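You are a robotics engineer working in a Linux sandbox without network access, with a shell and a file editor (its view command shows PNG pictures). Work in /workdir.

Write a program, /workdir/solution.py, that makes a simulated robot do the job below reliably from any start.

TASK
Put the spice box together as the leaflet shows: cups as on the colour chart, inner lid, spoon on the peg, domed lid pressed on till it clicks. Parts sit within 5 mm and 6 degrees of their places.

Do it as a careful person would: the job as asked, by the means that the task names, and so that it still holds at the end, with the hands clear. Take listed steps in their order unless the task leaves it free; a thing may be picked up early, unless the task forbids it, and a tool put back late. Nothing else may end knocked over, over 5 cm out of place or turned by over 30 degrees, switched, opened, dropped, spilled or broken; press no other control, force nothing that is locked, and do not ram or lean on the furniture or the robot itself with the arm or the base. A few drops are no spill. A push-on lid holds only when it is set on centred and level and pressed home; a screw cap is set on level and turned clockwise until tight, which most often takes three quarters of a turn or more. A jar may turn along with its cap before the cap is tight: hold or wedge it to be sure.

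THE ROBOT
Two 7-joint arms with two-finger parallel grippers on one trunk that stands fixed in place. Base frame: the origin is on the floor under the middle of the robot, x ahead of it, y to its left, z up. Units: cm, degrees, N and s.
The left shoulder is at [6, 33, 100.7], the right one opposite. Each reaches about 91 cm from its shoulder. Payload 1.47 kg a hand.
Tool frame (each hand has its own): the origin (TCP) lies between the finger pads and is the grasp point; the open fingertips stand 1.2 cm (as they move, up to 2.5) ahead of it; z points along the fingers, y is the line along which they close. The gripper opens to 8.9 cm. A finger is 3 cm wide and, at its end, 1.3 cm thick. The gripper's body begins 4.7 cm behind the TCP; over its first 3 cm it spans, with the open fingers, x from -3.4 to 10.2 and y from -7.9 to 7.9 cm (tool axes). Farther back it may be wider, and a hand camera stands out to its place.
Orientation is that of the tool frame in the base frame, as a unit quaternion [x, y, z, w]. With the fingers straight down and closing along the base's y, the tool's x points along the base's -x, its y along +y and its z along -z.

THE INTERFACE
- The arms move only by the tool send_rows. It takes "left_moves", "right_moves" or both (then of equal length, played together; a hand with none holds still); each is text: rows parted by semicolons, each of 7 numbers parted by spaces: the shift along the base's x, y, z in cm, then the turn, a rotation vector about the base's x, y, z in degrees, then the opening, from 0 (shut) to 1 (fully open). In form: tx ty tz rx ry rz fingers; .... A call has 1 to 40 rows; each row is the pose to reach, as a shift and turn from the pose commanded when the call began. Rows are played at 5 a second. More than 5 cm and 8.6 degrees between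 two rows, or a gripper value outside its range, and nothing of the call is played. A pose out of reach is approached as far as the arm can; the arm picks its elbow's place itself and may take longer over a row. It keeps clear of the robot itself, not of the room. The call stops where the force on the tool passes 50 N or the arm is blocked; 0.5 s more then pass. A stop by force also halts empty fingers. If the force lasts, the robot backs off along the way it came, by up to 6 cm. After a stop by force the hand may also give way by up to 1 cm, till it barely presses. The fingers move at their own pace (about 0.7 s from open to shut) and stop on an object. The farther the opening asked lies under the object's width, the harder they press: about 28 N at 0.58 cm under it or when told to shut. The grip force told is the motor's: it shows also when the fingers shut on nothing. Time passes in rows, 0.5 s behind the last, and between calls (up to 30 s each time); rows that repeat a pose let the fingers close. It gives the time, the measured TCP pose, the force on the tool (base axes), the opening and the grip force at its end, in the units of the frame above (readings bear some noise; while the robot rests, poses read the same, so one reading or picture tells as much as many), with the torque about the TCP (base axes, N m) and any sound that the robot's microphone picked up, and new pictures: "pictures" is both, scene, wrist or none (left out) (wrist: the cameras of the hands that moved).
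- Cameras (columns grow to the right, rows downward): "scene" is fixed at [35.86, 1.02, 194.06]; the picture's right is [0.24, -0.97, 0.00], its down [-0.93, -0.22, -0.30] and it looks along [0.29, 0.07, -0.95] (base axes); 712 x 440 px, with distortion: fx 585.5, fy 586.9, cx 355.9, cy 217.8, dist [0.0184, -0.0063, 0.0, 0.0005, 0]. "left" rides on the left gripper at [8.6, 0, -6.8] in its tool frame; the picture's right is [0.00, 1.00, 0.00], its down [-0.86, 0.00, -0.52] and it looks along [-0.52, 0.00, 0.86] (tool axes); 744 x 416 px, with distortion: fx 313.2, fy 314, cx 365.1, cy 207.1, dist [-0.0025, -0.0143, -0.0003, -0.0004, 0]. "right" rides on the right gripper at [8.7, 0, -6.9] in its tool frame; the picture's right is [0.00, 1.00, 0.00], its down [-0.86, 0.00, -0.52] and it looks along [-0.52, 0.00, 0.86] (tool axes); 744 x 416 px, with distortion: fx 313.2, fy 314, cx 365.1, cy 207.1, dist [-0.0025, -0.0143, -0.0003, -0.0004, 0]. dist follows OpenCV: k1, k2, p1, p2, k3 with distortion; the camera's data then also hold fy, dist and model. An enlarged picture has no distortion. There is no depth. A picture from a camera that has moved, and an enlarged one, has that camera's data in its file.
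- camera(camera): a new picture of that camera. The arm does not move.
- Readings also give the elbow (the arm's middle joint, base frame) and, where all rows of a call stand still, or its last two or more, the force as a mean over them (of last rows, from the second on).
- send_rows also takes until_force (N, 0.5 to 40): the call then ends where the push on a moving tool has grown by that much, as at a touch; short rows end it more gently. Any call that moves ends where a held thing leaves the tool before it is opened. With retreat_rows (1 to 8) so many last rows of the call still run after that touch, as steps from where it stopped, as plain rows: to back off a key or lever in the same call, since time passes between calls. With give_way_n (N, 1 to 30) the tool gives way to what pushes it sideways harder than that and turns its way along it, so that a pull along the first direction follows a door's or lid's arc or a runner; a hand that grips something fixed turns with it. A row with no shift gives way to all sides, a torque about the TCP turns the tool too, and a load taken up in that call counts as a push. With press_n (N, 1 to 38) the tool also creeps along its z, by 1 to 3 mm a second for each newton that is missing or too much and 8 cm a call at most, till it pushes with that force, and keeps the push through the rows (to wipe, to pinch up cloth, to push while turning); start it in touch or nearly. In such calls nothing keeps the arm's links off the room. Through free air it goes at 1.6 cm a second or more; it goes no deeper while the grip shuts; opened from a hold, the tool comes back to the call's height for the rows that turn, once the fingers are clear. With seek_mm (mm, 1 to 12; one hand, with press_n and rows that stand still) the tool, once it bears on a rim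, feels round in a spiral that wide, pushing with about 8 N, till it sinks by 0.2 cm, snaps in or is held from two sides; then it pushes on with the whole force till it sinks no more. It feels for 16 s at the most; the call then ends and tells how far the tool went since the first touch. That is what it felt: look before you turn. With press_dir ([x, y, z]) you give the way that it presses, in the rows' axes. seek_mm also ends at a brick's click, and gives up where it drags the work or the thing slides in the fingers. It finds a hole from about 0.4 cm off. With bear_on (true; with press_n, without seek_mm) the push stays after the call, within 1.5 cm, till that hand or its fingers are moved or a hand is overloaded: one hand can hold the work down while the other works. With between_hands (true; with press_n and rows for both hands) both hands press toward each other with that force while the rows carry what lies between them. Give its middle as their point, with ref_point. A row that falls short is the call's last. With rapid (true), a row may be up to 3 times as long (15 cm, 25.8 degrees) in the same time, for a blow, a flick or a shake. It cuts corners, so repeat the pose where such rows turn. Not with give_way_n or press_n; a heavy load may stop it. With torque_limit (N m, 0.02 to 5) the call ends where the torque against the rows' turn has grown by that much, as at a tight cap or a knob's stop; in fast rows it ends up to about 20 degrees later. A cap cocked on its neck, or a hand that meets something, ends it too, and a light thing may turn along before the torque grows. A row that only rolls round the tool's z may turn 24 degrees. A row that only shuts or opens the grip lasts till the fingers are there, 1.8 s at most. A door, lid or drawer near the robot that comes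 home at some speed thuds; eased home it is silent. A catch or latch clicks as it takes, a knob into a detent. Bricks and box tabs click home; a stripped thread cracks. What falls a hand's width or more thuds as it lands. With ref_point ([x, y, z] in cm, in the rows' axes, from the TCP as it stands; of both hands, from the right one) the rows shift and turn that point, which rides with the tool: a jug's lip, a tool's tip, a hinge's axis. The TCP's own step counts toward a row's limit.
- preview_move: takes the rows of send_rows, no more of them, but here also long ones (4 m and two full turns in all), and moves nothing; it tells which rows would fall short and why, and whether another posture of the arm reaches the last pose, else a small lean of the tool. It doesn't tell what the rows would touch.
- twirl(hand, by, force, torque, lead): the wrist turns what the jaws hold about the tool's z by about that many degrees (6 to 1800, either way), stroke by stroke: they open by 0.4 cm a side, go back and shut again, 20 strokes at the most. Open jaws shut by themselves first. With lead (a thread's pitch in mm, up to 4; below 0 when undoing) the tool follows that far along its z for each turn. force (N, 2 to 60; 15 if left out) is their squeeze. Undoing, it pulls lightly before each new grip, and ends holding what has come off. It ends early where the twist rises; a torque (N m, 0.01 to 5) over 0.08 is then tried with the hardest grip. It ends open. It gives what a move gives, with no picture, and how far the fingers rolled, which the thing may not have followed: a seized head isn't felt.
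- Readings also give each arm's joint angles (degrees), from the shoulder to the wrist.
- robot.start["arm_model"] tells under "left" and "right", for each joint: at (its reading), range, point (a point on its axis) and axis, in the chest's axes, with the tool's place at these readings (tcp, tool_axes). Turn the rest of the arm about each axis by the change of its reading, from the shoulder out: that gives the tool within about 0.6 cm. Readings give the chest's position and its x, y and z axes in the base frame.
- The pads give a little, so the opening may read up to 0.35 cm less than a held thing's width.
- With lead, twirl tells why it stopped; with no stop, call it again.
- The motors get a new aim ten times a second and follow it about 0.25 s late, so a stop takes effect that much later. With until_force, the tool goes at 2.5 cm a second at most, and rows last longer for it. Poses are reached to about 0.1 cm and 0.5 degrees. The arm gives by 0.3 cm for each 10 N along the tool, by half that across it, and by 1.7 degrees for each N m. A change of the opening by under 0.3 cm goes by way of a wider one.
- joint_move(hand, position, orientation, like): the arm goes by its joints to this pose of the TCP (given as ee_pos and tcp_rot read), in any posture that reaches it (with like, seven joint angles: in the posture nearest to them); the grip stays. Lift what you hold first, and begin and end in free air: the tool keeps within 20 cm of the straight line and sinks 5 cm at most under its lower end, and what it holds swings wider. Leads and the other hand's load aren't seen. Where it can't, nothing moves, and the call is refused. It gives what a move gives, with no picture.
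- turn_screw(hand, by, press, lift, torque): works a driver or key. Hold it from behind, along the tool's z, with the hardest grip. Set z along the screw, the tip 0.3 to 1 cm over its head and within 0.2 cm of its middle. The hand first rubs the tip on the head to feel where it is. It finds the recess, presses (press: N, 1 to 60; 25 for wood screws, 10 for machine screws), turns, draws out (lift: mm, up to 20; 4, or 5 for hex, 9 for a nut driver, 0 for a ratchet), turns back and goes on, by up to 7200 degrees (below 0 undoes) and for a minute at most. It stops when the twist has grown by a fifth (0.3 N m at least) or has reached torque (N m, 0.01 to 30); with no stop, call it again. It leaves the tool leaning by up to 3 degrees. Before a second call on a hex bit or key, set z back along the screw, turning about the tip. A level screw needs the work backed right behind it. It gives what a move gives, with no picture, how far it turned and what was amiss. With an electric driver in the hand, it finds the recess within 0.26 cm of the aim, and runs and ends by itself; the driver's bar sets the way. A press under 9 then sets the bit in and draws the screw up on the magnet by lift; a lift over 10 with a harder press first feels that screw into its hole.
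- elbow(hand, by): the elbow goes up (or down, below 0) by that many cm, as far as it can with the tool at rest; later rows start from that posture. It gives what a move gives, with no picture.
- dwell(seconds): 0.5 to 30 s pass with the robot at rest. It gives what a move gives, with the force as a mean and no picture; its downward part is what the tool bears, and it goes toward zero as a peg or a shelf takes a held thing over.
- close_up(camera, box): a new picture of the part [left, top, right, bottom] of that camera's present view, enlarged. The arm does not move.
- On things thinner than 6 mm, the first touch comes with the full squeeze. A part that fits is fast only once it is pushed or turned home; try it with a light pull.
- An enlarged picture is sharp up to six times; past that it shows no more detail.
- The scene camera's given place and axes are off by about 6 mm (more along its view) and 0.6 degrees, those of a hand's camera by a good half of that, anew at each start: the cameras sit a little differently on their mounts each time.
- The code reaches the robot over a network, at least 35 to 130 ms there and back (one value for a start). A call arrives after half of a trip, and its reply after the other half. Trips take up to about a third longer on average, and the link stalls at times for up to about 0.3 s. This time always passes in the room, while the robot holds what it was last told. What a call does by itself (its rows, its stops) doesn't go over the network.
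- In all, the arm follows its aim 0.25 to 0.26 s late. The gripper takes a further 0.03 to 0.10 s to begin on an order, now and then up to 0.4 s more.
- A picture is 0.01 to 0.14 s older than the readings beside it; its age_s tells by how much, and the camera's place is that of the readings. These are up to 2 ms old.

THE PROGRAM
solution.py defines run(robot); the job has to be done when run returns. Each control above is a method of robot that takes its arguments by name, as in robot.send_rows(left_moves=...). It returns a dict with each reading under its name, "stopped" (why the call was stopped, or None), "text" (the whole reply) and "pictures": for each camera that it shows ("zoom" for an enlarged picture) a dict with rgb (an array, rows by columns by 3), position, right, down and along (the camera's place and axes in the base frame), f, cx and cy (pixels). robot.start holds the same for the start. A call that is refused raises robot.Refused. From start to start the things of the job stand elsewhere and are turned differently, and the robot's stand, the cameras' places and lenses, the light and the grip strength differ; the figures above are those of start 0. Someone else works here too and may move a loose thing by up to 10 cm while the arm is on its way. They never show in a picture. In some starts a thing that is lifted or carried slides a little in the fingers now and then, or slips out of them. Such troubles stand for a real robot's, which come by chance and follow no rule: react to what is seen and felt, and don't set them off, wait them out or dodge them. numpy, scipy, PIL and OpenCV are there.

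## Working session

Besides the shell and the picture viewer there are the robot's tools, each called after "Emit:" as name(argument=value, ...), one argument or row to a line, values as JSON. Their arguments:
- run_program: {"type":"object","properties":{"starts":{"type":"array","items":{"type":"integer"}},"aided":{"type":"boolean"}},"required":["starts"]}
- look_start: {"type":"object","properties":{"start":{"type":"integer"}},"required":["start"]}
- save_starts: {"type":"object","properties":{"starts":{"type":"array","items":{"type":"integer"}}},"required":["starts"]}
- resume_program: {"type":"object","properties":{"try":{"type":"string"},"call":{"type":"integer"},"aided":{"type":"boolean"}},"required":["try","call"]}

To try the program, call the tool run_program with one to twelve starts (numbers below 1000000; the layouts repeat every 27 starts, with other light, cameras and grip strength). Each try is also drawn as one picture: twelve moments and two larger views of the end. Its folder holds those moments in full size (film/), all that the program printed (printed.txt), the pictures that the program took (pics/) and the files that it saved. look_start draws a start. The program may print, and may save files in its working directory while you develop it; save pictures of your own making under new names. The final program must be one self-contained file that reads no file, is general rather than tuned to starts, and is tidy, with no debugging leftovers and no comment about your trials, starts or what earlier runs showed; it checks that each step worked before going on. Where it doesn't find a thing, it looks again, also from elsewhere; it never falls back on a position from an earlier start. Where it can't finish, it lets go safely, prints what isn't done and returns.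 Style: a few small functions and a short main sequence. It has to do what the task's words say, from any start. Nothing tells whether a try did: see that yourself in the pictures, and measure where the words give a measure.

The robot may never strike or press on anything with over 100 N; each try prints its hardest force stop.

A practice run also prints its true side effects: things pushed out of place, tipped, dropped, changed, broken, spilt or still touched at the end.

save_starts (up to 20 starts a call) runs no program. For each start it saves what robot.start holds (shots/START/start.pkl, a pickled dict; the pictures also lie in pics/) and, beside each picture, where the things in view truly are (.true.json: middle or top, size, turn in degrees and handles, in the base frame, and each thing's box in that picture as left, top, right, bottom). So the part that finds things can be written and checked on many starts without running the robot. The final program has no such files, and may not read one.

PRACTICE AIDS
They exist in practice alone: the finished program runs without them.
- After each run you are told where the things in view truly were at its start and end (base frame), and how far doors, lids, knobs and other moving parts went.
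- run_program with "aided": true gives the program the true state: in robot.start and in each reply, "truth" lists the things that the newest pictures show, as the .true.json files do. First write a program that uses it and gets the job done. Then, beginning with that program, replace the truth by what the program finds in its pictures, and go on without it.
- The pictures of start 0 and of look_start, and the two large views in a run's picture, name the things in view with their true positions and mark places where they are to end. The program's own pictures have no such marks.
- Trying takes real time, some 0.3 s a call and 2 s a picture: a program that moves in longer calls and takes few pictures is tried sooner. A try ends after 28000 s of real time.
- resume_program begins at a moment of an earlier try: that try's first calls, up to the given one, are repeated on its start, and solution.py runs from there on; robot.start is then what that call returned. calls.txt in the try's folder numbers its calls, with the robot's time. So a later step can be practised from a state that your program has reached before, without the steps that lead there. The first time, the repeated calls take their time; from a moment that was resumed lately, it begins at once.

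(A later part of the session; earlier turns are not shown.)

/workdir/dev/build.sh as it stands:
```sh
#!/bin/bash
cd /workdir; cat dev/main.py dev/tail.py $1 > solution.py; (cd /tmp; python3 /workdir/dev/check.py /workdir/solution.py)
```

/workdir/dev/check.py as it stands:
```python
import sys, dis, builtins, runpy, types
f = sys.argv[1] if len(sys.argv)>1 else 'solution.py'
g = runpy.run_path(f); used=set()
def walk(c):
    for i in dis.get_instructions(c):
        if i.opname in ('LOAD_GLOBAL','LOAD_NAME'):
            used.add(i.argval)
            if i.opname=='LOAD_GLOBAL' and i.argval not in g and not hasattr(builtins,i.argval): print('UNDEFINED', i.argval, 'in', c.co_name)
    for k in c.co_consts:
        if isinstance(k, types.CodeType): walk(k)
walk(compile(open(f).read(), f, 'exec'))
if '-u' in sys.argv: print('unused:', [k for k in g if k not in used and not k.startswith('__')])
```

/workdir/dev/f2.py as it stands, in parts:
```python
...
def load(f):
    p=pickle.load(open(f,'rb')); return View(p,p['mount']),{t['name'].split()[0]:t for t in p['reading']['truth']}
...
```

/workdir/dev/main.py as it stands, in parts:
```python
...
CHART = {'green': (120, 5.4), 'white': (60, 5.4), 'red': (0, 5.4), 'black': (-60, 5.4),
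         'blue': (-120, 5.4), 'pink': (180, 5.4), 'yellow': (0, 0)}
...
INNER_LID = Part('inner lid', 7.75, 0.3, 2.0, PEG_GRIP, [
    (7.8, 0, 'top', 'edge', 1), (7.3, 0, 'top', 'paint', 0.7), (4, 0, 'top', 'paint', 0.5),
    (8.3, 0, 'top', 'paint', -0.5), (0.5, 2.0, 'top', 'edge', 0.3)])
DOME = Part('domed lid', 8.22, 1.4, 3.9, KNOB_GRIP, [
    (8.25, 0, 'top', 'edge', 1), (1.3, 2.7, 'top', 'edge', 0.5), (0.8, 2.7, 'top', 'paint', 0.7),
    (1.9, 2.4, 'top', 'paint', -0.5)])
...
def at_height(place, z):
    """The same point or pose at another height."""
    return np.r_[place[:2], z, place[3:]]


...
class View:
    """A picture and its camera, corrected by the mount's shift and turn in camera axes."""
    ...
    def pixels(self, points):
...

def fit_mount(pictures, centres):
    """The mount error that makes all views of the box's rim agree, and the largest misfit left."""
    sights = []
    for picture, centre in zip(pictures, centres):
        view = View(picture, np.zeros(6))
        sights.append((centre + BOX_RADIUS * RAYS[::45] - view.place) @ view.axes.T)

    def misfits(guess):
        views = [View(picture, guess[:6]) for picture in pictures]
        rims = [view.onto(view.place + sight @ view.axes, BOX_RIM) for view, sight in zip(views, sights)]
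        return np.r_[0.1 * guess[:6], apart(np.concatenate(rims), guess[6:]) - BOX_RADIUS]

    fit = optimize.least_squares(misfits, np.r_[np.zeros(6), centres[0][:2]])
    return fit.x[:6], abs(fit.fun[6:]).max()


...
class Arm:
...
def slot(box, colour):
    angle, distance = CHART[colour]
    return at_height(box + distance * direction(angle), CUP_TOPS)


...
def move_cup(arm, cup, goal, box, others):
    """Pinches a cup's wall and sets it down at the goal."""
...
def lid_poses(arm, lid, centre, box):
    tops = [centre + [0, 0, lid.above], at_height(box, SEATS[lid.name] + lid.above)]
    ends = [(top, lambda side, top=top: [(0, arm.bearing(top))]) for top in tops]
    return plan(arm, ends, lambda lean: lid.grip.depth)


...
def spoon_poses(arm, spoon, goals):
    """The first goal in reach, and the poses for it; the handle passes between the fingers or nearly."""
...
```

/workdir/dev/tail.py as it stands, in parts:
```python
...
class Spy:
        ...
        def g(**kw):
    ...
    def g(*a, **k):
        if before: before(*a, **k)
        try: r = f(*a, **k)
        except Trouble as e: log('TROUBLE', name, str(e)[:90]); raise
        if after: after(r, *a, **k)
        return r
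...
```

```bash
cd /workdir && python3 - <<'E'
import glob,json,cv2,numpy as np
cells=[]
for s in range(27):
    f=glob.glob('shots/%d/pics/*scene*.true.json'%s)[0]; d=json.load(open(f)); d=d if isinstance(d,list) else d.get('things',d)
    t=[t for t in d if t['name'].startswith('colour')]
    im=cv2.imread(f.replace('.true.json','.png'))
    if not t: cells.append(np.zeros((170,170,3),np.uint8)); continue
    k=[k for k in t[0] if 'box' in k][0]; l,tp,r,b=t[0][k]
    c=cv2.resize(cv2.getRectSubPix(im,(110,110),((l+r)/2,(tp+b)/2)),(170,170),interpolation=cv2.INTER_CUBIC); cv2.putText(c,str(s),(2,12),0,.45,(0,255,255)); cells.append(c)
cv2.imwrite('pics/m1.png',np.vstack([np.hstack(cells[i:i+9]) for i in range(0,27,9)]))
E
dev/build.sh; sed -n '/^# -* the steps/,$p' dev/main.py
```

```text
# ---------------------------------------------------------------- the steps

def slot(box, colour):
    angle, distance = CHART[colour]
    return at_height(box + distance * direction(angle), CUP_TOPS)


def clearance(spots, box, others):
    """The gap between a cup at each spot and the box's wall or the nearest other cup."""
    return np.min([abs(apart(spots, box) - BOX_RADIUS) - 2.6] + [apart(spots, other) - 5.2 for other in others], 0)


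def spare_spot(near, box, others):
    """A place on the table with room for a cup and for a leaning hand behind it."""
    def cost(spot):
        hand = spot - np.arange(0, 21, 4)[:, None] * direction(RIGHTING_HEADING)
        return apart(spot, near) / 30 - min(clearance(hand, box, others).min(), 7)

    spots = [np.array([x, y, TABLE]) for x, y in product(range(60, 73, 3), range(25, 56, 3))]
    return min((spot for spot in spots if apart(spot, box) > 12), key=cost)


def move_cup(arm, cup, goal, box, others):
    """Pinches a cup's wall and sets it down at the goal."""
    def headings(top, others):
        return lambda side: [(abs(swing) / 20 + 60 * max(0, 0.3 - finger_room(top, aim, side, box, others)), aim)
                             for swing in range(-80, 81, 10) for aim in [arm.bearing(top) + swing]]

    # Between six neighbours there is no room for a finger: that cup is held high and let slide home.
    hemmed_in = sum(apart(goal, other) < 6 for other in others) > 4

    def depth(lean):
        return min(1.0 + 0.03 * lean, WALL_GRIP.depth) if hemmed_in else WALL_GRIP.depth

    ends = [(cup, headings(cup, others)), (goal, headings(goal, [] if hemmed_in else others))]
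    start, end = plan(arm, ends, depth, (1, -1))
    spots = goal + np.r_[0.15 * RAYS[::30], 0.3 * RAYS[::30], np.zeros((1, 3))]
    entry = spots[np.argmax(np.minimum(clearance(spots, box, others), 0.5) - 0.2 * apart(spots, goal))]

    def put():
        lift = BOX_RIM + 0.8 + CUP_HEIGHT - goal[2]
        carry(arm, end + lift * UP)
        view = arm.view()
        if apart(goal, box) < BOX_RADIUS:
            check_box(view, box)
        expected = goal + arm.pose[:3] - end[:3]
        share, held = trace(view, expected, CUP_RADIUS)
        if share < 0.25 or apart(held, expected) > 0.5:
            raise Trouble('the cup sits askew in the fingers')
        sag = max(expected[2] - held[2], 0)
        above = depth(end[4]) + 0.15 if hemmed_in else sag + 0.3
        lower(arm, shifted(end, entry - goal) + above * UP, lift + sag - above - 0.4)
        if not hemmed_in:
            arm.feel(end + above * UP)
            arm.feel(end - 0.3 * UP, 2)

    transfer(arm, start, WALL_GRIP, put)


def set_upright(arm, part, found, spot, heading, box, cups):
    """Takes a fallen part to a free spot and turns it toward upright; an upturned cup needs two goes."""
    grip, start, end = plan_righting(arm, part, found, spot, heading, box, cups)

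    def put():
        carry(arm, at_height(end, 87))
        arm.move(end + 1.5 * UP, 1)
        arm.feel(end - UP)

    transfer(arm, start, grip, put, found[3:] if grip is part.grip else UP[:3])


def set_cup(arm, seen, colour, inside):
    """Brings one cup a step nearer to its place; true if it stands there."""
    def find(view, near, span):
        cups = find_cups(view, near, span, box)
        seen.update(cups)
        return cups.get(colour)

    def others():
        return [seen[other] for other in CHART if other != colour and other in seen]

    box, goal = seen['box'], slot(seen['box'], colour)
    cup = locate(arm, seen, colour, find, 17)
    seen.update({other: rim for other, rim in inside.items() if other != colour})
    if cup is None:
        found = locate_fallen(arm, CUP, TINTS[colour], box, others())
        stands = find(arm.look(found, 17, swing=-20), found[:3], 3) is not None
        if not stands:
            seen[colour] = spare_spot(found, box, others())
            set_upright(arm, CUP, found, seen[colour], RIGHTING_HEADING, box, others())
        return False
    if apart(cup, goal) < 0.3:
        return True
    in_the_way = [other for other in CHART if other != colour and other in inside and apart(inside[other], goal) < 4.6]
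    if in_the_way:
        colour, cup = in_the_way[0], inside[in_the_way[0]]
        goal = at_height(spare_spot(cup, box, others()), TABLE + CUP_HEIGHT)
    move_cup(arm, cup, goal, box, others())
    seen[colour] = goal
    return False


def set_cups(arm, seen):
    """Works on the next cup that is not in its place, the one last handled first; true once all are."""
    box = locate_box(arm, seen)
    inside = find_cups(arm.view(), box, 6.5, box)
    seen.update(inside)
    astray = [colour for colour in CHART if colour not in inside or apart(inside[colour], slot(box, colour)) > 0.4]
    for colour in sorted(astray, key=lambda colour: colour != seen.get('last cup')):
        seen['last cup'] = colour
        if not set_cup(arm, seen, colour, inside):
            return False
    return True


def locate_lid(arm, seen, lid):
    """The lid's centre and whether it sits in its place; a lid that lies askew is first laid back."""
    centre = locate(arm, seen, lid.name, partial(find_lid, lid), 19)
    if centre is not None and centre[2] < BOX_FLOOR + lid.below:
        seen.setdefault(lid.name + ' at first', centre)
        return centre, False
    if centre is not None and apart(centre, locate_box(arm, seen)) < 0.4 and (lid is INNER_LID or 'click' in seen):
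        return centre, True
    if lid.name + ' at first' not in seen:
        raise Trouble(f'the {lid.name} is not to be seen')
    found = locate_fallen(arm, lid, BRASS, seen['box'], [])
    seen[lid.name] = spot = seen[lid.name + ' at first']
    set_upright(arm, lid, found, spot, arm.bearing(spot), seen['box'], [])
    raise Trouble(f'the {lid.name} lay askew')


def lid_poses(arm, lid, centre, box):
    tops = [centre + [0, 0, lid.above], at_height(box, SEATS[lid.name] + lid.above)]
    ends = [(top, lambda side, top=top: [(0, arm.bearing(top))]) for top in tops]
    return plan(arm, ends, lambda lean: lid.grip.depth)


def set_inner_lid(arm, seen):
    """Lays the inner lid on the cups, by its peg; true if it lies there."""
    centre, seated = locate_lid(arm, seen, INNER_LID)
    if seated:
        return True
    box = locate_box(arm, seen)
    start, end = lid_poses(arm, INNER_LID, centre, box)

    def put():
        carry(arm, end + 2.6 * UP)
        seen[INNER_LID.name] = box
        lower(arm, end - 0.2 * UP, 2.1)

    transfer(arm, start, PEG_GRIP, put)
    return False


def is_cramped(spoon, box):
    """Whether the spoon lies on the table too near the box for the fingers to come round its ring."""
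    pose = grip_pose(spoon[:3], spoon[3], 0, RING_GRIP.depth)
    return spoon[2] < LID_TOP and hand_room(pose, RING_GRIP.opening, box, []) < 0.3


def brush_off(arm, place, box):
    """Pushes what lies or leans against the box's wall at this place away along it, with shut fingers."""
    angle = azimuth(place[:3] - box) + CHANCE.uniform(-15, 15)
    outward, along = direction(angle + np.array([0, 90]))
    beside = np.r_[at_height(box + (BOX_RADIUS + 2) * outward, TABLE + 2.8), (angle + 60) % 180 - 60, 0, 0]
    arm.opening = 0
    arm.move(shifted(beside, 8 * (UP[:3] - along)))
    arm.feel(shifted(beside, -8 * along))
    arm.glide(shifted(beside, 7 * along), 1, until_force=8)


def spoon_poses(arm, spoon, goals):
    """The first goal in reach, and the poses for it; the handle passes between the fingers or nearly."""
    for goal in goals:
        ends = [(spoon[:3], spoon[3]), (goal, SPOON_DIRECTION)]
        swings = {hold: max(abs(wrap(yaw + hold - arm.bearing(top))) for top, yaw in ends)
                  for hold in (160, 180, 200, -20, 0, 20)}
        for hold in sorted((hold for hold in swings if swings[hold] < 125), key=swings.get):
            with suppress(Trouble):
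                headings = [(top, lambda side, yaw=yaw: [(0, wrap(yaw + hold))]) for top, yaw in ends]
                return goal, *plan(arm, headings, lambda lean: RING_GRIP.depth)
    raise Trouble('out of reach')


def set_spoon(arm, seen):
    """Slips the spoon's ring over the peg; true if it lies there and points as on the leaflet."""
    if not set_inner_lid(arm, seen):
        return False
    box = seen['box']
    peg = at_height(find_peg(arm.view(), box), LID_TOP + SPOON_HEIGHT)
    spoon = locate(arm, seen, 'spoon', partial(find_spoon, box), 17)
    if spoon is None or is_cramped(spoon, box):
        place = arm.let_go_at if spoon is None else spoon
        if 2 < apart(place, box) < BOX_RADIUS + 7:
            brush_off(arm, place, box)
        raise Trouble('the spoon does not lie free')
    if apart(spoon, peg) < 0.4 and abs(wrap(spoon[3] - SPOON_DIRECTION)) < 3:
        return True
    # A spoon that points the wrong way for the arm is first turned on the table.
    goal, start, end = spoon_poses(arm, spoon, [peg, seen.setdefault('spoon at first', spoon[:3])])

    def put():
        carry(arm, end + (peg[2] - goal[2] + 2.9) * UP)
        if goal is peg:
            check_box(arm.view(), box)
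        lower(arm, end - 0.1 * UP, 2.5)
        seen['spoon'] = goal

    transfer(arm, start, RING_GRIP, put)
    return False


def set_dome(arm, seen):
    """Presses the domed lid on till it clicks; true if it sits home on the box."""
    centre, seated = locate_lid(arm, seen, DOME)
    if seated or not set_spoon(arm, seen):
        return seated
    box = seen['box']
    start, end = lid_poses(arm, DOME, centre, box)

    def put():
        carry(arm, end + 2.8 * UP)
        arm.move(end + 1.6 * UP, 0.4)
        arm.move(end + 1.3 * UP, 0.3)
        arm.feel(end - 2.5 * UP, 33)
        sounds = arm.reading['text'].partition('heard:')[2]
        arm.move(arm.pose + 0.03 * max(arm.reading[arm.side + '_contact_force'][2], 0) * UP, 0.3)
        if 'snap' not in sounds and 'click' not in sounds:
            raise Trouble('the lid did not click')
        seen[DOME.name] = seen['click'] = box

    transfer(arm, start, KNOB_GRIP, put)
    return False


def achieve(step, arm, seen):
    """Repeats a step until it reports that its result is there."""
    failures = 0
    for _ in range(40):
        try:
            if step(arm, seen):
                return
            failures = 0
        except Trouble as trouble:
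            failures += 1
            if failures > 6:
                raise
            print(f'Trying again: {trouble}.')
            arm.rise(88)
            if failures > 1:
                arm.unfold()
    raise Trouble('it does not come out right')


def run(robot):
    left, right = Arm(robot, 'left'), Arm(robot, 'right')
    steps = [('setting up the right camera', calibrate, right), ('setting up the left camera', calibrate, left),
             ('the cups', set_cups, left), ('the inner lid', set_inner_lid, right),
             ('the spoon', set_spoon, right), ('the domed lid', set_dome, right)]
    seen, arm = {}, right
    try:
        left.unfold()
        right.unfold()
        while steps:
            _, step, arm = steps[0]
            achieve(step, arm, seen)
            steps.pop(0)
            if not steps or steps[0][2] is not arm:
                arm.glide(arm.home, 2.5)
        print('The spice box is put together.')
    except (Trouble, robot.Refused) as trouble:
        print(f'Stopped: {trouble}. Not done:', ', '.join(step[0] for step in steps))
        arm.rise(88)
        arm.glide(arm.home, 2.5)
```

View /workdir/pics/m1.png

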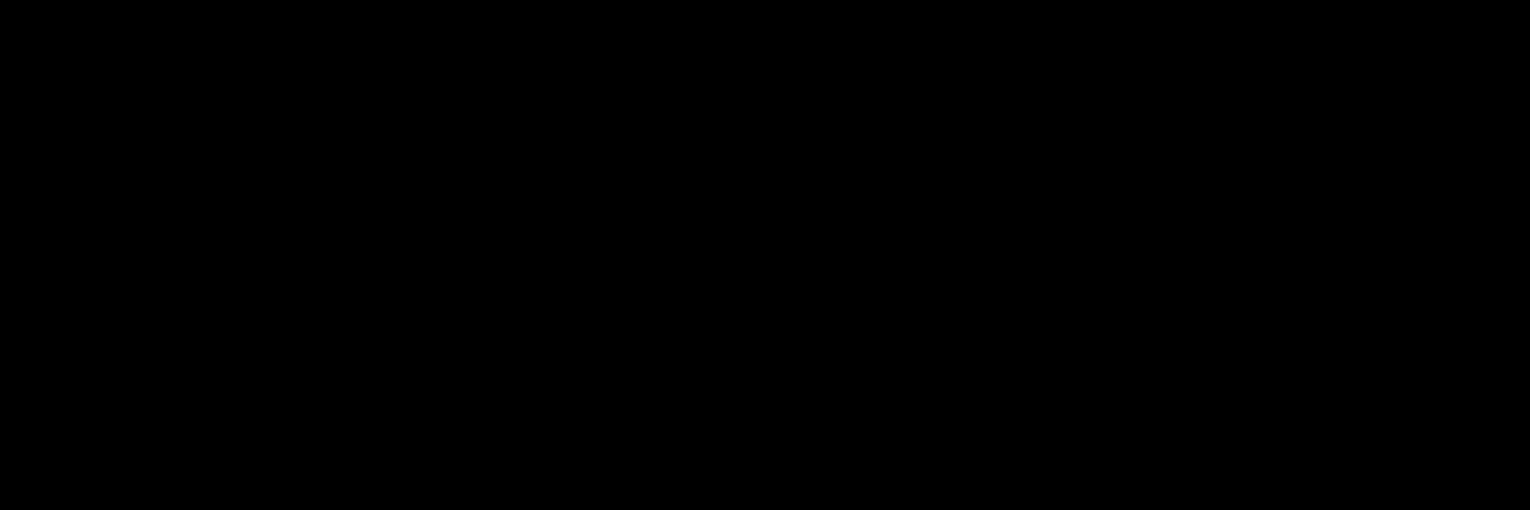

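```bash
cd /workdir && python3 - <<'E'
import glob,json,cv2,pickle,numpy as np,sys
sys.path.insert(0,'dev'); from main import *
cells=[]
for s in range(40):
    p=pickle.load(open('shots/%d/start.pkl'%s,'rb'))['pictures']['scene']; v=View(p,np.zeros(6)); x,y=v.pixels(np.array([97,-35,83.]))
    c=cv2.resize(cv2.getRectSubPix(np.ascontiguousarray(p['rgb'][:,:,::-1]),(150,150),(float(x),float(y))),(190,190),interpolation=cv2.INTER_CUBIC); cv2.putText(c,str(s),(2,12),0,.45,(0,255,255)); cells.append(c)
cv2.imwrite('pics/m1.png',np.vstack([np.hstack(cells[i:i+8]) for i in range(0,40,8)]))
E
```

```text
(no output)
```

View /workdir/pics/m1.png

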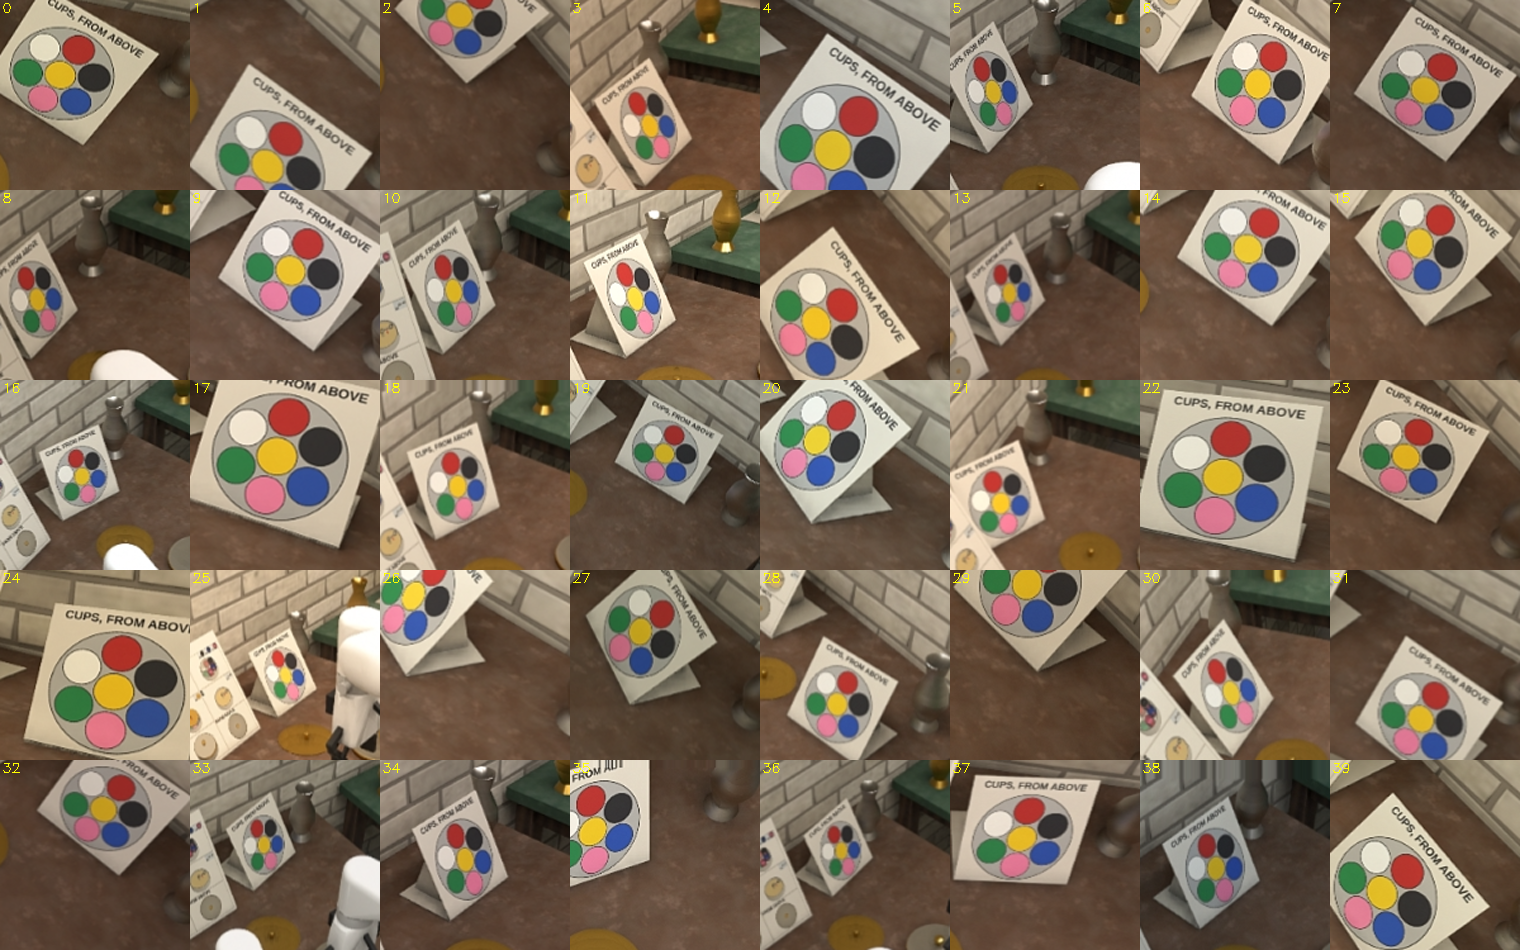

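Emit:
run_program(
  starts=[270,271,272,273,274,275,276,277,278,279,280,281],
  aided=true,
)

```text
start 270: the program ran to its end; ended at 428 s after 247 calls; force stops 0; side effects: none; picture: runs/030_start270/film.png
truly, at the start (base frame, cm): round spice box middle [68.6, 4.6, 76.6], turned -103.0 degrees; yellow spice cup middle [67.8, 19.6, 75.7], turned -93.0 degrees; red spice cup middle [67.9, 28.2, 75.7], turned -75.0 degrees; white spice cup middle [56.0, 29.3, 75.7], turned -67.0 degrees; green spice cup middle [54.3, 10.3, 75.7], turned -86.0 degrees; pink spice cup middle [74.0, 41.6, 75.7], turned -73.0 degrees; blue spice cup middle [61.1, 37.3, 75.7], turned -81.0 degrees; black spice cup middle [75.6, 29.5, 75.7], turned -92.0 degrees; brass inner lid middle [80.2, -16.9, 75.1], turned -95.0 degrees; spice spoon middle [63.9, -13.5, 74.5], turned -116.0 degrees; domed lid middle [60.8, -31.7, 76.6], turned -90.0 degrees
truly, at the end (base frame, cm): round spice box middle [68.8, 4.7, 76.6], turned -104.0 degrees; yellow spice cup middle [68.8, 5.0, 76.1], turned -105.0 degrees; red spice cup middle [74.1, 4.7, 76.1], turned -102.0 degrees; white spice cup middle [71.5, 9.3, 76.1], turned -82.0 degrees; green spice cup middle [66.0, 9.3, 76.1], turned -82.0 degrees; pink spice cup middle [63.4, 4.8, 76.1], turned -170.0 degrees; blue spice cup middle [66.0, 0.1, 76.1], turned -107.0 degrees; black spice cup middle [71.4, 0.0, 76.1], turned -57.0 degrees; brass inner lid middle [68.8, 4.7, 78.9], turned -76.0 degrees; spice spoon middle [68.8, 1.9, 78.6], turned -90.0 degrees; domed lid middle [68.8, 4.7, 80.8], turned -61.0 degrees
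The spice box is put together.

start 271: the program ran to its end; ended at 485 s after 291 calls; force stops 0; side effects: none; picture: runs/030_start271/film.png
truly, at the start (base frame, cm): round spice box middle [66.7, 5.4, 76.6], turned -80.0 degrees; yellow spice cup middle [68.2, 19.6, 75.7], turned -82.0 degrees; red spice cup middle [69.5, 29.8, 75.7], turned -93.0 degrees; white spice cup middle [59.4, 29.0, 75.7], turned -102.0 degrees; green spice cup middle [56.8, 20.6, 75.7], turned -97.0 degrees; pink spice cup middle [75.8, 39.0, 75.7], turned -106.0 degrees; blue spice cup middle [60.7, 37.8, 75.7], turned -108.0 degrees; black spice cup middle [84.1, 19.1, 75.7], turned -76.0 degrees; brass inner lid middle [83.8, -19.5, 75.1], turned -87.0 degrees; spice spoon middle [52.5, -6.6, 74.5], turned -82.0 degrees; domed lid middle [61.6, -26.2, 76.6], turned -92.0 degrees
truly, at the end (base frame, cm): round spice box middle [66.7, 5.3, 76.6], turned -79.0 degrees; yellow spice cup middle [66.9, 5.5, 76.1], turned -95.0 degrees; red spice cup middle [72.0, 5.3, 76.1], turned -142.0 degrees; white spice cup middle [69.3, 10.0, 76.1], turned -112.0 degrees; green spice cup middle [63.9, 9.8, 76.1], turned -104.0 degrees; pink spice cup middle [61.5, 5.2, 76.1], turned 161.0 degrees; blue spice cup middle [64.1, 0.6, 76.1], turned -135.0 degrees; black spice cup middle [69.3, 0.6, 76.1], turned -151.0 degrees; brass inner lid middle [66.7, 5.4, 78.9], turned -65.0 degrees; spice spoon middle [66.8, 2.7, 78.6], turned -89.0 degrees; domed lid middle [66.7, 5.3, 80.8], turned -67.0 degrees; colour chart middle [90.0, -41.6, 82.9], turned -78.0 degrees
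The spice box is put together.

start 272: the program ran to its end; ended at 449 s after 267 calls; force stops 0; side effects: none; picture: runs/030_start272/film.png
truly, at the start (base frame, cm): round spice box middle [66.7, 4.0, 76.6], turned -103.0 degrees; yellow spice cup middle [67.1, 20.1, 75.7], turned -112.0 degrees; red spice cup middle [69.6, 29.2, 75.7], turned -94.0 degrees; white spice cup middle [58.3, 28.2, 75.7], turned -92.0 degrees; green spice cup middle [57.1, 19.7, 75.7], turned -89.0 degrees; pink spice cup middle [66.4, 37.8, 75.7], turned -86.0 degrees; blue spice cup middle [55.7, 41.2, 75.7], turned -107.0 degrees; black spice cup middle [76.9, 19.6, 75.7], turned -105.0 degrees; brass inner lid middle [81.4, -19.5, 75.1], turned -70.0 degrees; spice spoon middle [56.1, -12.9, 74.5], turned -80.0 degrees; domed lid middle [60.5, -28.2, 76.6], turned -83.0 degrees
truly, at the end (base frame, cm): round spice box middle [73.5, 0.4, 76.6], turned -102.0 degrees; yellow spice cup middle [73.7, 0.6, 76.1], turned -132.0 degrees; red spice cup middle [78.8, 0.3, 76.1], turned -115.0 degrees; white spice cup middle [76.1, 5.1, 76.1], turned -108.0 degrees; green spice cup middle [70.7, 5.0, 76.1], turned -102.0 degrees; pink spice cup middle [68.0, 0.2, 76.1], turned -177.0 degrees; blue spice cup middle [70.8, -4.2, 76.1], turned -137.0 degrees; black spice cup middle [76.0, -4.2, 76.1], turned 178.0 degrees; brass inner lid middle [73.3, 0.3, 78.9], turned -54.0 degrees; spice spoon middle [73.3, -2.4, 78.6], turned -89.0 degrees; domed lid middle [73.5, 0.4, 80.8], turned -61.0 degrees
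Trying again: the box has moved.
The spice box is put together.

start 273: the program ran to its end; ended at 427 s after 263 calls; force stops 0; side effects: none; picture: runs/030_start273/film.png
truly, at the start (base frame, cm): round spice box middle [70.1, 4.3, 76.6], turned -109.0 degrees; yellow spice cup middle [66.3, 19.4, 75.7], turned -97.0 degrees; red spice cup middle [70.0, 30.8, 75.7], turned -84.0 degrees; white spice cup middle [61.4, 29.6, 75.7], turned -103.0 degrees; green spice cup middle [57.0, 21.0, 75.7], turned -67.0 degrees; pink spice cup middle [68.4, 39.3, 75.7], turned -108.0 degrees; blue spice cup middle [55.4, 39.4, 75.7], turned -89.0 degrees; black spice cup middle [80.3, 23.7, 75.7], turned -62.0 degrees; brass inner lid middle [79.3, -16.6, 75.1], turned -86.0 degrees; spice spoon middle [54.8, -12.5, 74.5], turned -92.0 degrees; domed lid middle [60.8, -31.3, 76.6], turned -85.0 degrees
truly, at the end (base frame, cm): round spice box middle [70.1, 4.3, 76.6], turned -108.0 degrees; yellow spice cup middle [70.2, 4.5, 76.1], turned -111.0 degrees; red spice cup middle [75.4, 4.2, 76.1], turned -111.0 degrees; white spice cup middle [72.7, 9.1, 76.1], turned -126.0 degrees; green spice cup middle [67.3, 8.9, 76.1], turned -72.0 degrees; pink spice cup middle [64.8, 4.1, 76.1], turned 156.0 degrees; blue spice cup middle [67.4, -0.3, 76.1], turned -117.0 degrees; black spice cup middle [72.6, -0.4, 76.1], turned -139.0 degrees; brass inner lid middle [70.1, 4.3, 78.9], turned -69.0 degrees; spice spoon middle [70.0, 1.7, 78.6], turned -90.0 degrees; domed lid middle [70.1, 4.3, 80.8], turned -57.0 degrees
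The spice box is put together.

start 274: the program ran to its end; ended at 453 s after 265 calls; force stops 0; side effects: none; picture: runs/030_start274/film.png
truly, at the start (base frame, cm): round spice box middle [70.4, 3.2, 76.6], turned -100.0 degrees; yellow spice cup middle [55.1, 10.6, 75.7], turned -117.0 degrees; red spice cup middle [69.8, 19.5, 75.7], turned -78.0 degrees; white spice cup middle [68.9, 28.9, 75.7], turned -122.0 degrees; green spice cup middle [58.0, 24.4, 75.7], turned -67.0 degrees; pink spice cup middle [78.2, 36.2, 75.7], turned -65.0 degrees; blue spice cup middle [64.7, 43.5, 75.7], turned -55.0 degrees; black spice cup middle [77.4, 22.2, 75.7], turned -93.0 degrees; brass inner lid middle [77.1, -16.8, 75.1], turned -89.0 degrees; spice spoon middle [59.7, -14.1, 74.5], turned -58.0 degrees; domed lid middle [67.2, -34.5, 76.6], turned -87.0 degrees; colour chart middle [90.3, -40.8, 82.9], turned -94.0 degrees
truly, at the end (base frame, cm): round spice box middle [70.5, 3.4, 76.6], turned -100.0 degrees; yellow spice cup middle [70.4, 3.7, 76.1], turned -119.0 degrees; red spice cup middle [75.8, 3.4, 76.1], turned -88.0 degrees; white spice cup middle [73.1, 8.1, 76.1], turned -135.0 degrees; green spice cup middle [67.7, 8.0, 76.1], turned -75.0 degrees; pink spice cup middle [65.1, 3.4, 76.1], turned -166.0 degrees; blue spice cup middle [67.8, -1.3, 76.1], turned -86.0 degrees; black spice cup middle [73.0, -1.3, 76.1], turned -55.0 degrees; brass inner lid middle [70.4, 3.5, 78.9], turned -73.0 degrees; spice spoon middle [70.4, 0.8, 78.6], turned -90.0 degrees; domed lid middle [70.5, 3.4, 80.8], turned -56.0 degrees; colour chart middle [90.3, -40.8, 82.9], turned -94.0 degrees
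Trying again: the grip missed.
The spice box is put together.

start 275: the program ran to its end; ended at 446 s after 272 calls; force stops 0; side effects: none; picture: runs/030_start275/film.png
truly, at the start (base frame, cm): round spice box middle [64.6, 5.5, 76.6], turned -111.0 degrees; yellow spice cup middle [66.4, 20.9, 75.7], turned -93.0 degrees; red spice cup middle [67.6, 28.1, 75.7], turned -82.0 degrees; white spice cup middle [54.6, 30.2, 75.7], turned -80.0 degrees; green spice cup middle [56.6, 20.7, 75.7], turned -97.0 degrees; pink spice cup middle [76.9, 36.7, 75.7], turned -89.0 degrees; blue spice cup middle [67.2, 39.6, 75.7], turned -71.0 degrees; black spice cup middle [90.3, 15.8, 75.7], turned -52.0 degrees; brass inner lid middle [84.0, -16.2, 75.1], turned -86.0 degrees; spice spoon middle [64.6, -13.6, 74.5], turned -120.0 degrees; domed lid middle [60.4, -30.0, 76.6], turned -92.0 degrees
truly, at the end (base frame, cm): round spice box middle [74.5, 3.5, 76.6], turned -113.0 degrees; yellow spice cup middle [74.5, 3.6, 76.1], turned -105.0 degrees; red spice cup middle [79.9, 3.4, 76.1], turned -152.0 degrees; white spice cup middle [77.2, 8.1, 76.1], turned -99.0 degrees; green spice cup middle [71.9, 8.2, 76.1], turned -108.0 degrees; pink spice cup middle [69.2, 3.4, 76.1], turned -174.0 degrees; blue spice cup middle [71.9, -1.1, 76.1], turned -81.0 degrees; black spice cup middle [77.2, -1.2, 76.1], turned -5.0 degrees; brass inner lid middle [74.3, 3.4, 78.9], turned -70.0 degrees; spice spoon middle [74.4, 0.6, 78.6], turned -89.0 degrees; domed lid middle [74.5, 3.5, 80.8], turned -68.0 degrees
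Trying again: the box has moved.
The spice box is put together.

start 276: the program ran to its end; ended at 412 s after 247 calls; force stops 0; side effects: none; picture: runs/030_start276/film.png
truly, at the start (base frame, cm): round spice box middle [65.8, 6.1, 76.6], turned -89.0 degrees; yellow spice cup middle [68.0, 19.2, 75.7], turned -87.0 degrees; red spice cup middle [68.3, 29.6, 75.7], turned -60.0 degrees; white spice cup middle [56.0, 30.0, 75.7], turned -81.0 degrees; green spice cup middle [58.2, 22.4, 75.7], turned -90.0 degrees; pink spice cup middle [70.8, 40.6, 75.7], turned -96.0 degrees; blue spice cup middle [62.1, 38.4, 75.7], turned -78.0 degrees; black spice cup middle [81.7, 23.3, 75.7], turned -61.0 degrees; brass inner lid middle [79.3, -18.5, 75.1], turned -89.0 degrees; spice spoon middle [56.4, -11.0, 74.5], turned -57.0 degrees; domed lid middle [60.6, -28.1, 76.6], turned -87.0 degrees
truly, at the end (base frame, cm): round spice box middle [66.0, 6.1, 76.6], turned -89.0 degrees; yellow spice cup middle [66.1, 6.3, 76.1], turned -96.0 degrees; red spice cup middle [71.4, 6.0, 76.1], turned -77.0 degrees; white spice cup middle [68.7, 10.7, 76.1], turned -97.0 degrees; green spice cup middle [63.4, 10.7, 76.1], turned -99.0 degrees; pink spice cup middle [60.7, 6.1, 76.1], turned 173.0 degrees; blue spice cup middle [63.4, 1.4, 76.1], turned -102.0 degrees; black spice cup middle [68.7, 1.6, 76.1], turned -26.0 degrees; brass inner lid middle [66.0, 6.0, 78.9], turned -68.0 degrees; spice spoon middle [66.0, 3.2, 78.6], turned -90.0 degrees; domed lid middle [66.0, 6.1, 80.8], turned -59.0 degrees
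The spice box is put together.

start 277: the program ran to its end; ended at 417 s after 248 calls; force stops 0; side effects: none; picture: runs/030_start277/film.png
truly, at the start (base frame, cm): round spice box middle [64.3, 4.6, 76.6], turned -70.0 degrees; yellow spice cup middle [67.8, 20.4, 75.7], turned -102.0 degrees; red spice cup middle [68.2, 28.5, 75.7], turned -91.0 degrees; white spice cup middle [55.7, 29.6, 75.7], turned -95.0 degrees; green spice cup middle [58.7, 19.9, 75.7], turned -98.0 degrees; pink spice cup middle [78.6, 36.9, 75.7], turned -89.0 degrees; blue spice cup middle [64.4, 38.4, 75.7], turned -110.0 degrees; black spice cup middle [76.0, 25.0, 75.7], turned -113.0 degrees; brass inner lid middle [79.7, -17.7, 75.1], turned -85.0 degrees; spice spoon middle [63.5, -12.3, 74.5], turned -82.0 degrees; domed lid middle [59.9, -27.4, 76.6], turned -86.0 degrees
truly, at the end (base frame, cm): round spice box middle [64.2, 4.8, 76.6], turned -70.0 degrees; yellow spice cup middle [64.3, 5.1, 76.1], turned -117.0 degrees; red spice cup middle [69.6, 4.8, 76.1], turned -111.0 degrees; white spice cup middle [66.9, 9.5, 76.1], turned -110.0 degrees; green spice cup middle [61.6, 9.4, 76.1], turned -107.0 degrees; pink spice cup middle [58.8, 4.9, 76.1], turned 121.0 degrees; blue spice cup middle [61.6, 0.3, 76.1], turned -136.0 degrees; black spice cup middle [66.9, 0.2, 76.1], turned 166.0 degrees; brass inner lid middle [64.2, 4.7, 78.9], turned -64.0 degrees; spice spoon middle [64.2, 2.0, 78.6], turned -89.0 degrees; domed lid middle [64.2, 4.8, 80.8], turned -59.0 degrees
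The spice box is put together.

start 278: the program ran to its end; ended at 438 s after 268 calls; force stops 0; side effects: none; picture: runs/030_start278/film.png
truly, at the start (base frame, cm): round spice box middle [68.0, 5.4, 76.6], turned -88.0 degrees; yellow spice cup middle [69.0, 18.4, 75.7], turned -85.0 degrees; red spice cup middle [69.5, 27.2, 75.7], turned -80.0 degrees; white spice cup middle [58.6, 28.8, 75.7], turned -95.0 degrees; green spice cup middle [54.0, 20.7, 75.7], turned -101.0 degrees; pink spice cup middle [78.4, 34.3, 75.7], turned -95.0 degrees; blue spice cup middle [60.7, 37.5, 75.7], turned -71.0 degrees; black spice cup middle [82.4, 17.5, 75.7], turned -99.0 degrees; brass inner lid middle [82.1, -19.7, 75.1], turned -99.0 degrees; spice spoon middle [68.7, -12.6, 74.5], turned -63.0 degrees; domed lid middle [59.5, -33.1, 76.6], turned -88.0 degrees
truly, at the end (base frame, cm): round spice box middle [68.2, 5.4, 76.6], turned -88.0 degrees; yellow spice cup middle [68.4, 5.4, 76.1], turned -97.0 degrees; red spice cup middle [73.6, 5.3, 76.1], turned -128.0 degrees; white spice cup middle [70.9, 9.9, 76.1], turned -112.0 degrees; green spice cup middle [65.6, 9.8, 76.1], turned -109.0 degrees; pink spice cup middle [63.0, 5.2, 76.1], turned 118.0 degrees; blue spice cup middle [65.7, 0.5, 76.1], turned -90.0 degrees; black spice cup middle [70.9, 0.6, 76.1], turned -51.0 degrees; brass inner lid middle [68.1, 5.5, 78.9], turned -76.0 degrees; spice spoon middle [68.1, 2.7, 78.6], turned -88.0 degrees; domed lid middle [68.2, 5.4, 80.8], turned -56.0 degrees
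Trying again: the part slipped out.
The spice box is put together.

start 279: the program ran to its end; ended at 455 s after 281 calls; force stops 0; side effects: none; picture: runs/030_start279/film.png
truly, at the start (base frame, cm): round spice box middle [72.5, 6.2, 76.6], turned -91.0 degrees; yellow spice cup middle [58.7, 9.9, 75.7], turned -113.0 degrees; red spice cup middle [69.5, 23.2, 75.7], turned -102.0 degrees; white spice cup middle [57.3, 29.4, 75.7], turned -95.0 degrees; green spice cup middle [55.5, 18.6, 75.7], turned -95.0 degrees; pink spice cup middle [66.1, 39.2, 75.7], turned -91.0 degrees; blue spice cup middle [58.2, 40.7, 75.7], turned -122.0 degrees; black spice cup middle [87.4, 18.3, 75.7], turned -115.0 degrees; brass inner lid middle [80.6, -17.2, 75.1], turned -75.0 degrees; spice spoon middle [58.5, -13.7, 74.5], turned -71.0 degrees; domed lid middle [61.4, -29.0, 76.6], turned -91.0 degrees
truly, at the end (base frame, cm): round spice box middle [73.2, 6.2, 76.6], turned -90.0 degrees; yellow spice cup middle [73.0, 6.3, 76.1], turned -51.0 degrees; red spice cup middle [78.6, 6.2, 76.1], turned -130.0 degrees; white spice cup middle [76.0, 10.9, 76.1], turned -109.0 degrees; green spice cup middle [70.6, 10.8, 76.1], turned -98.0 degrees; pink spice cup middle [67.9, 6.2, 76.1], turned 176.0 degrees; blue spice cup middle [70.6, 1.5, 76.1], turned -126.0 degrees; black spice cup middle [75.9, 1.6, 76.1], turned -66.0 degrees; brass inner lid middle [73.1, 6.3, 78.9], turned -57.0 degrees; spice spoon middle [73.1, 3.7, 78.6], turned -89.0 degrees; domed lid middle [73.2, 6.2, 80.8], turned -65.0 degrees
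Trying again: the grip missed.
The spice box is put together.

start 280: the program ran to its end; ended at 494 s after 300 calls; force stops 0; side effects: none; picture: runs/030_start280/film.png
truly, at the start (base frame, cm): round spice box middle [68.1, 5.5, 76.6], turned -97.0 degrees; yellow spice cup middle [68.9, 22.1, 75.7], turned -86.0 degrees; red spice cup middle [67.0, 29.5, 75.7], turned -88.0 degrees; white spice cup middle [55.0, 29.8, 75.7], turned -77.0 degrees; green spice cup middle [54.5, 19.9, 75.7], turned -96.0 degrees; pink spice cup middle [71.9, 40.7, 75.7], turned -96.0 degrees; blue spice cup middle [64.6, 38.0, 75.7], turned -90.0 degrees; black spice cup middle [81.2, 26.3, 75.7], turned -102.0 degrees; brass inner lid middle [78.5, -17.0, 75.1], turned -90.0 degrees; spice spoon middle [66.5, -9.6, 74.5], turned -82.0 degrees; domed lid middle [60.7, -26.4, 76.6], turned -88.0 degrees
truly, at the end (base frame, cm): round spice box middle [68.0, 5.5, 76.6], turned -97.0 degrees; yellow spice cup middle [67.9, 5.7, 76.1], turned -102.0 degrees; red spice cup middle [73.2, 5.3, 76.1], turned -132.0 degrees; white spice cup middle [70.7, 10.1, 76.1], turned -85.0 degrees; green spice cup middle [65.3, 10.2, 76.1], turned -98.0 degrees; pink spice cup middle [62.7, 5.4, 76.1], turned 164.0 degrees; blue spice cup middle [65.4, 0.8, 76.1], turned -116.0 degrees; black spice cup middle [70.6, 0.8, 76.1], turned -165.0 degrees; brass inner lid middle [67.9, 5.6, 78.9], turned -76.0 degrees; spice spoon middle [68.0, 2.9, 78.6], turned -89.0 degrees; domed lid middle [68.0, 5.5, 80.8], turned -63.0 degrees
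Trying again: the grip missed.
The spice box is put together.

start 281: the program ran to its end; ended at 447 s after 269 calls; force stops 0; side effects: none; picture: runs/030_start281/film.png
truly, at the start (base frame, cm): round spice box middle [69.5, 4.5, 76.6], turned -104.0 degrees; yellow spice cup middle [68.6, 19.9, 75.7], turned -97.0 degrees; red spice cup middle [66.3, 28.0, 75.7], turned -87.0 degrees; white spice cup middle [56.4, 30.0, 75.7], turned -115.0 degrees; green spice cup middle [57.1, 20.0, 75.7], turned -89.0 degrees; pink spice cup middle [74.4, 37.5, 75.7], turned -72.0 degrees; blue spice cup middle [63.0, 42.7, 75.7], turned -68.0 degrees; black spice cup middle [76.6, 29.1, 75.7], turned -76.0 degrees; brass inner lid middle [78.6, -15.1, 75.1], turned -92.0 degrees; spice spoon middle [56.2, -14.2, 74.5], turned -117.0 degrees; domed lid middle [61.1, -32.9, 76.6], turned -94.0 degrees
truly, at the end (base frame, cm): round spice box middle [69.8, 4.7, 76.6], turned -104.0 degrees; yellow spice cup middle [69.8, 5.0, 76.1], turned -139.0 degrees; red spice cup middle [75.2, 4.8, 76.1], turned -107.0 degrees; white spice cup middle [72.5, 9.4, 76.1], turned -130.0 degrees; green spice cup middle [67.1, 9.4, 76.1], turned -95.0 degrees; pink spice cup middle [64.5, 4.8, 76.1], turned -160.0 degrees; blue spice cup middle [67.2, 0.2, 76.1], turned -106.0 degrees; black spice cup middle [72.5, 0.1, 76.1], turned -36.0 degrees; brass inner lid middle [69.8, 4.5, 78.9], turned -75.0 degrees; spice spoon middle [69.7, 1.8, 78.6], turned -91.0 degrees; domed lid middle [69.8, 4.7, 80.8], turned -64.0 degrees
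Trying again: the grip missed.
The spice box is put together.
```

```bash
cd /workdir && ls runs/030_start272 | grep -v pkl; cat > dev/h1.py <<'E'
import sys,warnings; sys.path.insert(0,'dev'); warnings.simplefilter('ignore')
from f2 import *
import main
class R: start={}
L,Rt=Arm(R,'left'),Arm(R,'right')
class Got(Exception): pass
def fake(arm,start,grip,put,*a): raise Got(start[4])
main.transfer=fake
def lean(f):
    try: return int(f()[-1][4])
    except Got as g: return int(g.args[0])
    except Trouble: return 99
print('cups/lid/spoon/dome lean')
for x in (56,62,70,74,78,82):
    row=[]
    for y in (-6,-2,4,10,16):
        box=np.array([x,y,79.2]); C=list(CHART)
        c=max(lean(lambda:move_cup(L,np.array([68,30,77.4]),slot(box,k),box,[slot(box,o) for o in C[:i]])) for i,k in enumerate(C))
        row.append('%2d/%2d/%2d/%2d'%(c,lean(lambda:lid_poses(Rt,INNER_LID,np.array([80,-18,74.3]),box)),lean(lambda:spoon_poses(Rt,np.array([58,-9,74.9,-90]),[at_height(box,79)])),lean(lambda:lid_poses(Rt,DOME,np.array([60,-30,75.4]),box))))
    print(x,'   '.join(row))
E
python3 dev/h1.py; grep -h "located box" runs/02[14]_*/log.txt runs/030_*/log.txt | awk '{gsub(/[\[\]]/," "); print int($5), int($6)}' | sort | uniq | awk '$1>72||$1<64||$2<2||$2>7' | tr '\n' ';'
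```

```text
calls.txt
film
film.png
log.txt
pics
printed.txt
solution.py
cups/lid/spoon/dome lean
56  0/12/ 0/ 0    0/12/ 0/ 0    0/12/ 0/ 0    0/12/ 0/ 0    0/12/ 0/ 3
62  3/12/ 0/ 0    0/12/ 0/ 0    0/12/ 0/ 0    0/12/ 3/ 3    0/12/12/12
70 27/12/ 0/ 0   18/12/ 3/ 3    9/12/12/ 9    3/15/21/18    0/24/30/24
74 51/12/ 9/ 9   36/12/15/12   30/18/24/18   15/24/33/24    9/33/45/33
78 51/15/24/18   48/18/30/21   39/24/36/27   27/33/48/33   21/48/99/45
82 99/24/45/24   99/27/51/30   48/36/99/36   39/51/99/48   39/99/99/99
59 4;70 0;72 0;73 0;73 3;73 6;74 3;
```

```bash
cd /workdir && cp dev/main.py solution.py && wc -l solution.py && python3 dev/check.py solution.py; ls dev; ls runs | tail -15
```

```text
958 solution.py
build.sh
c1.py
cands.pkl
check.py
d1.py
dA.py
dB.py
e1.py
e2.py
e3.py
e4.py
e5.py
e6.py
e7.py
e8.py
e9.py
f1.py
f2.py
f3.py
f4.py
f5.py
f6.py
f7.py
f8.py
f9.py
found.pkl
g1.py
g2.py
g3.py
g4.py
g5.py
g6.py
g7.py
g8.py
g9.py
h1.py
lib0.py
main.py
main_v1.py
main_v2.py
main_v3.py
mont.py
mounts.pkl
pv.py
sab.py
t1.py
t10.py
t11.py
t12.py
t13.py
t2.py
t3.py
t4.py
t5.py
t6.py
t7.py
t8.py
t9.py
tail.py
v0.py
v1.py
x1.py
029_start260
029_start261
029_start262
030_start270
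030_start271
030_start272
030_start273
030_start274
030_start275
030_start276
030_start277
030_start278
030_start279
030_start280
030_start281
```

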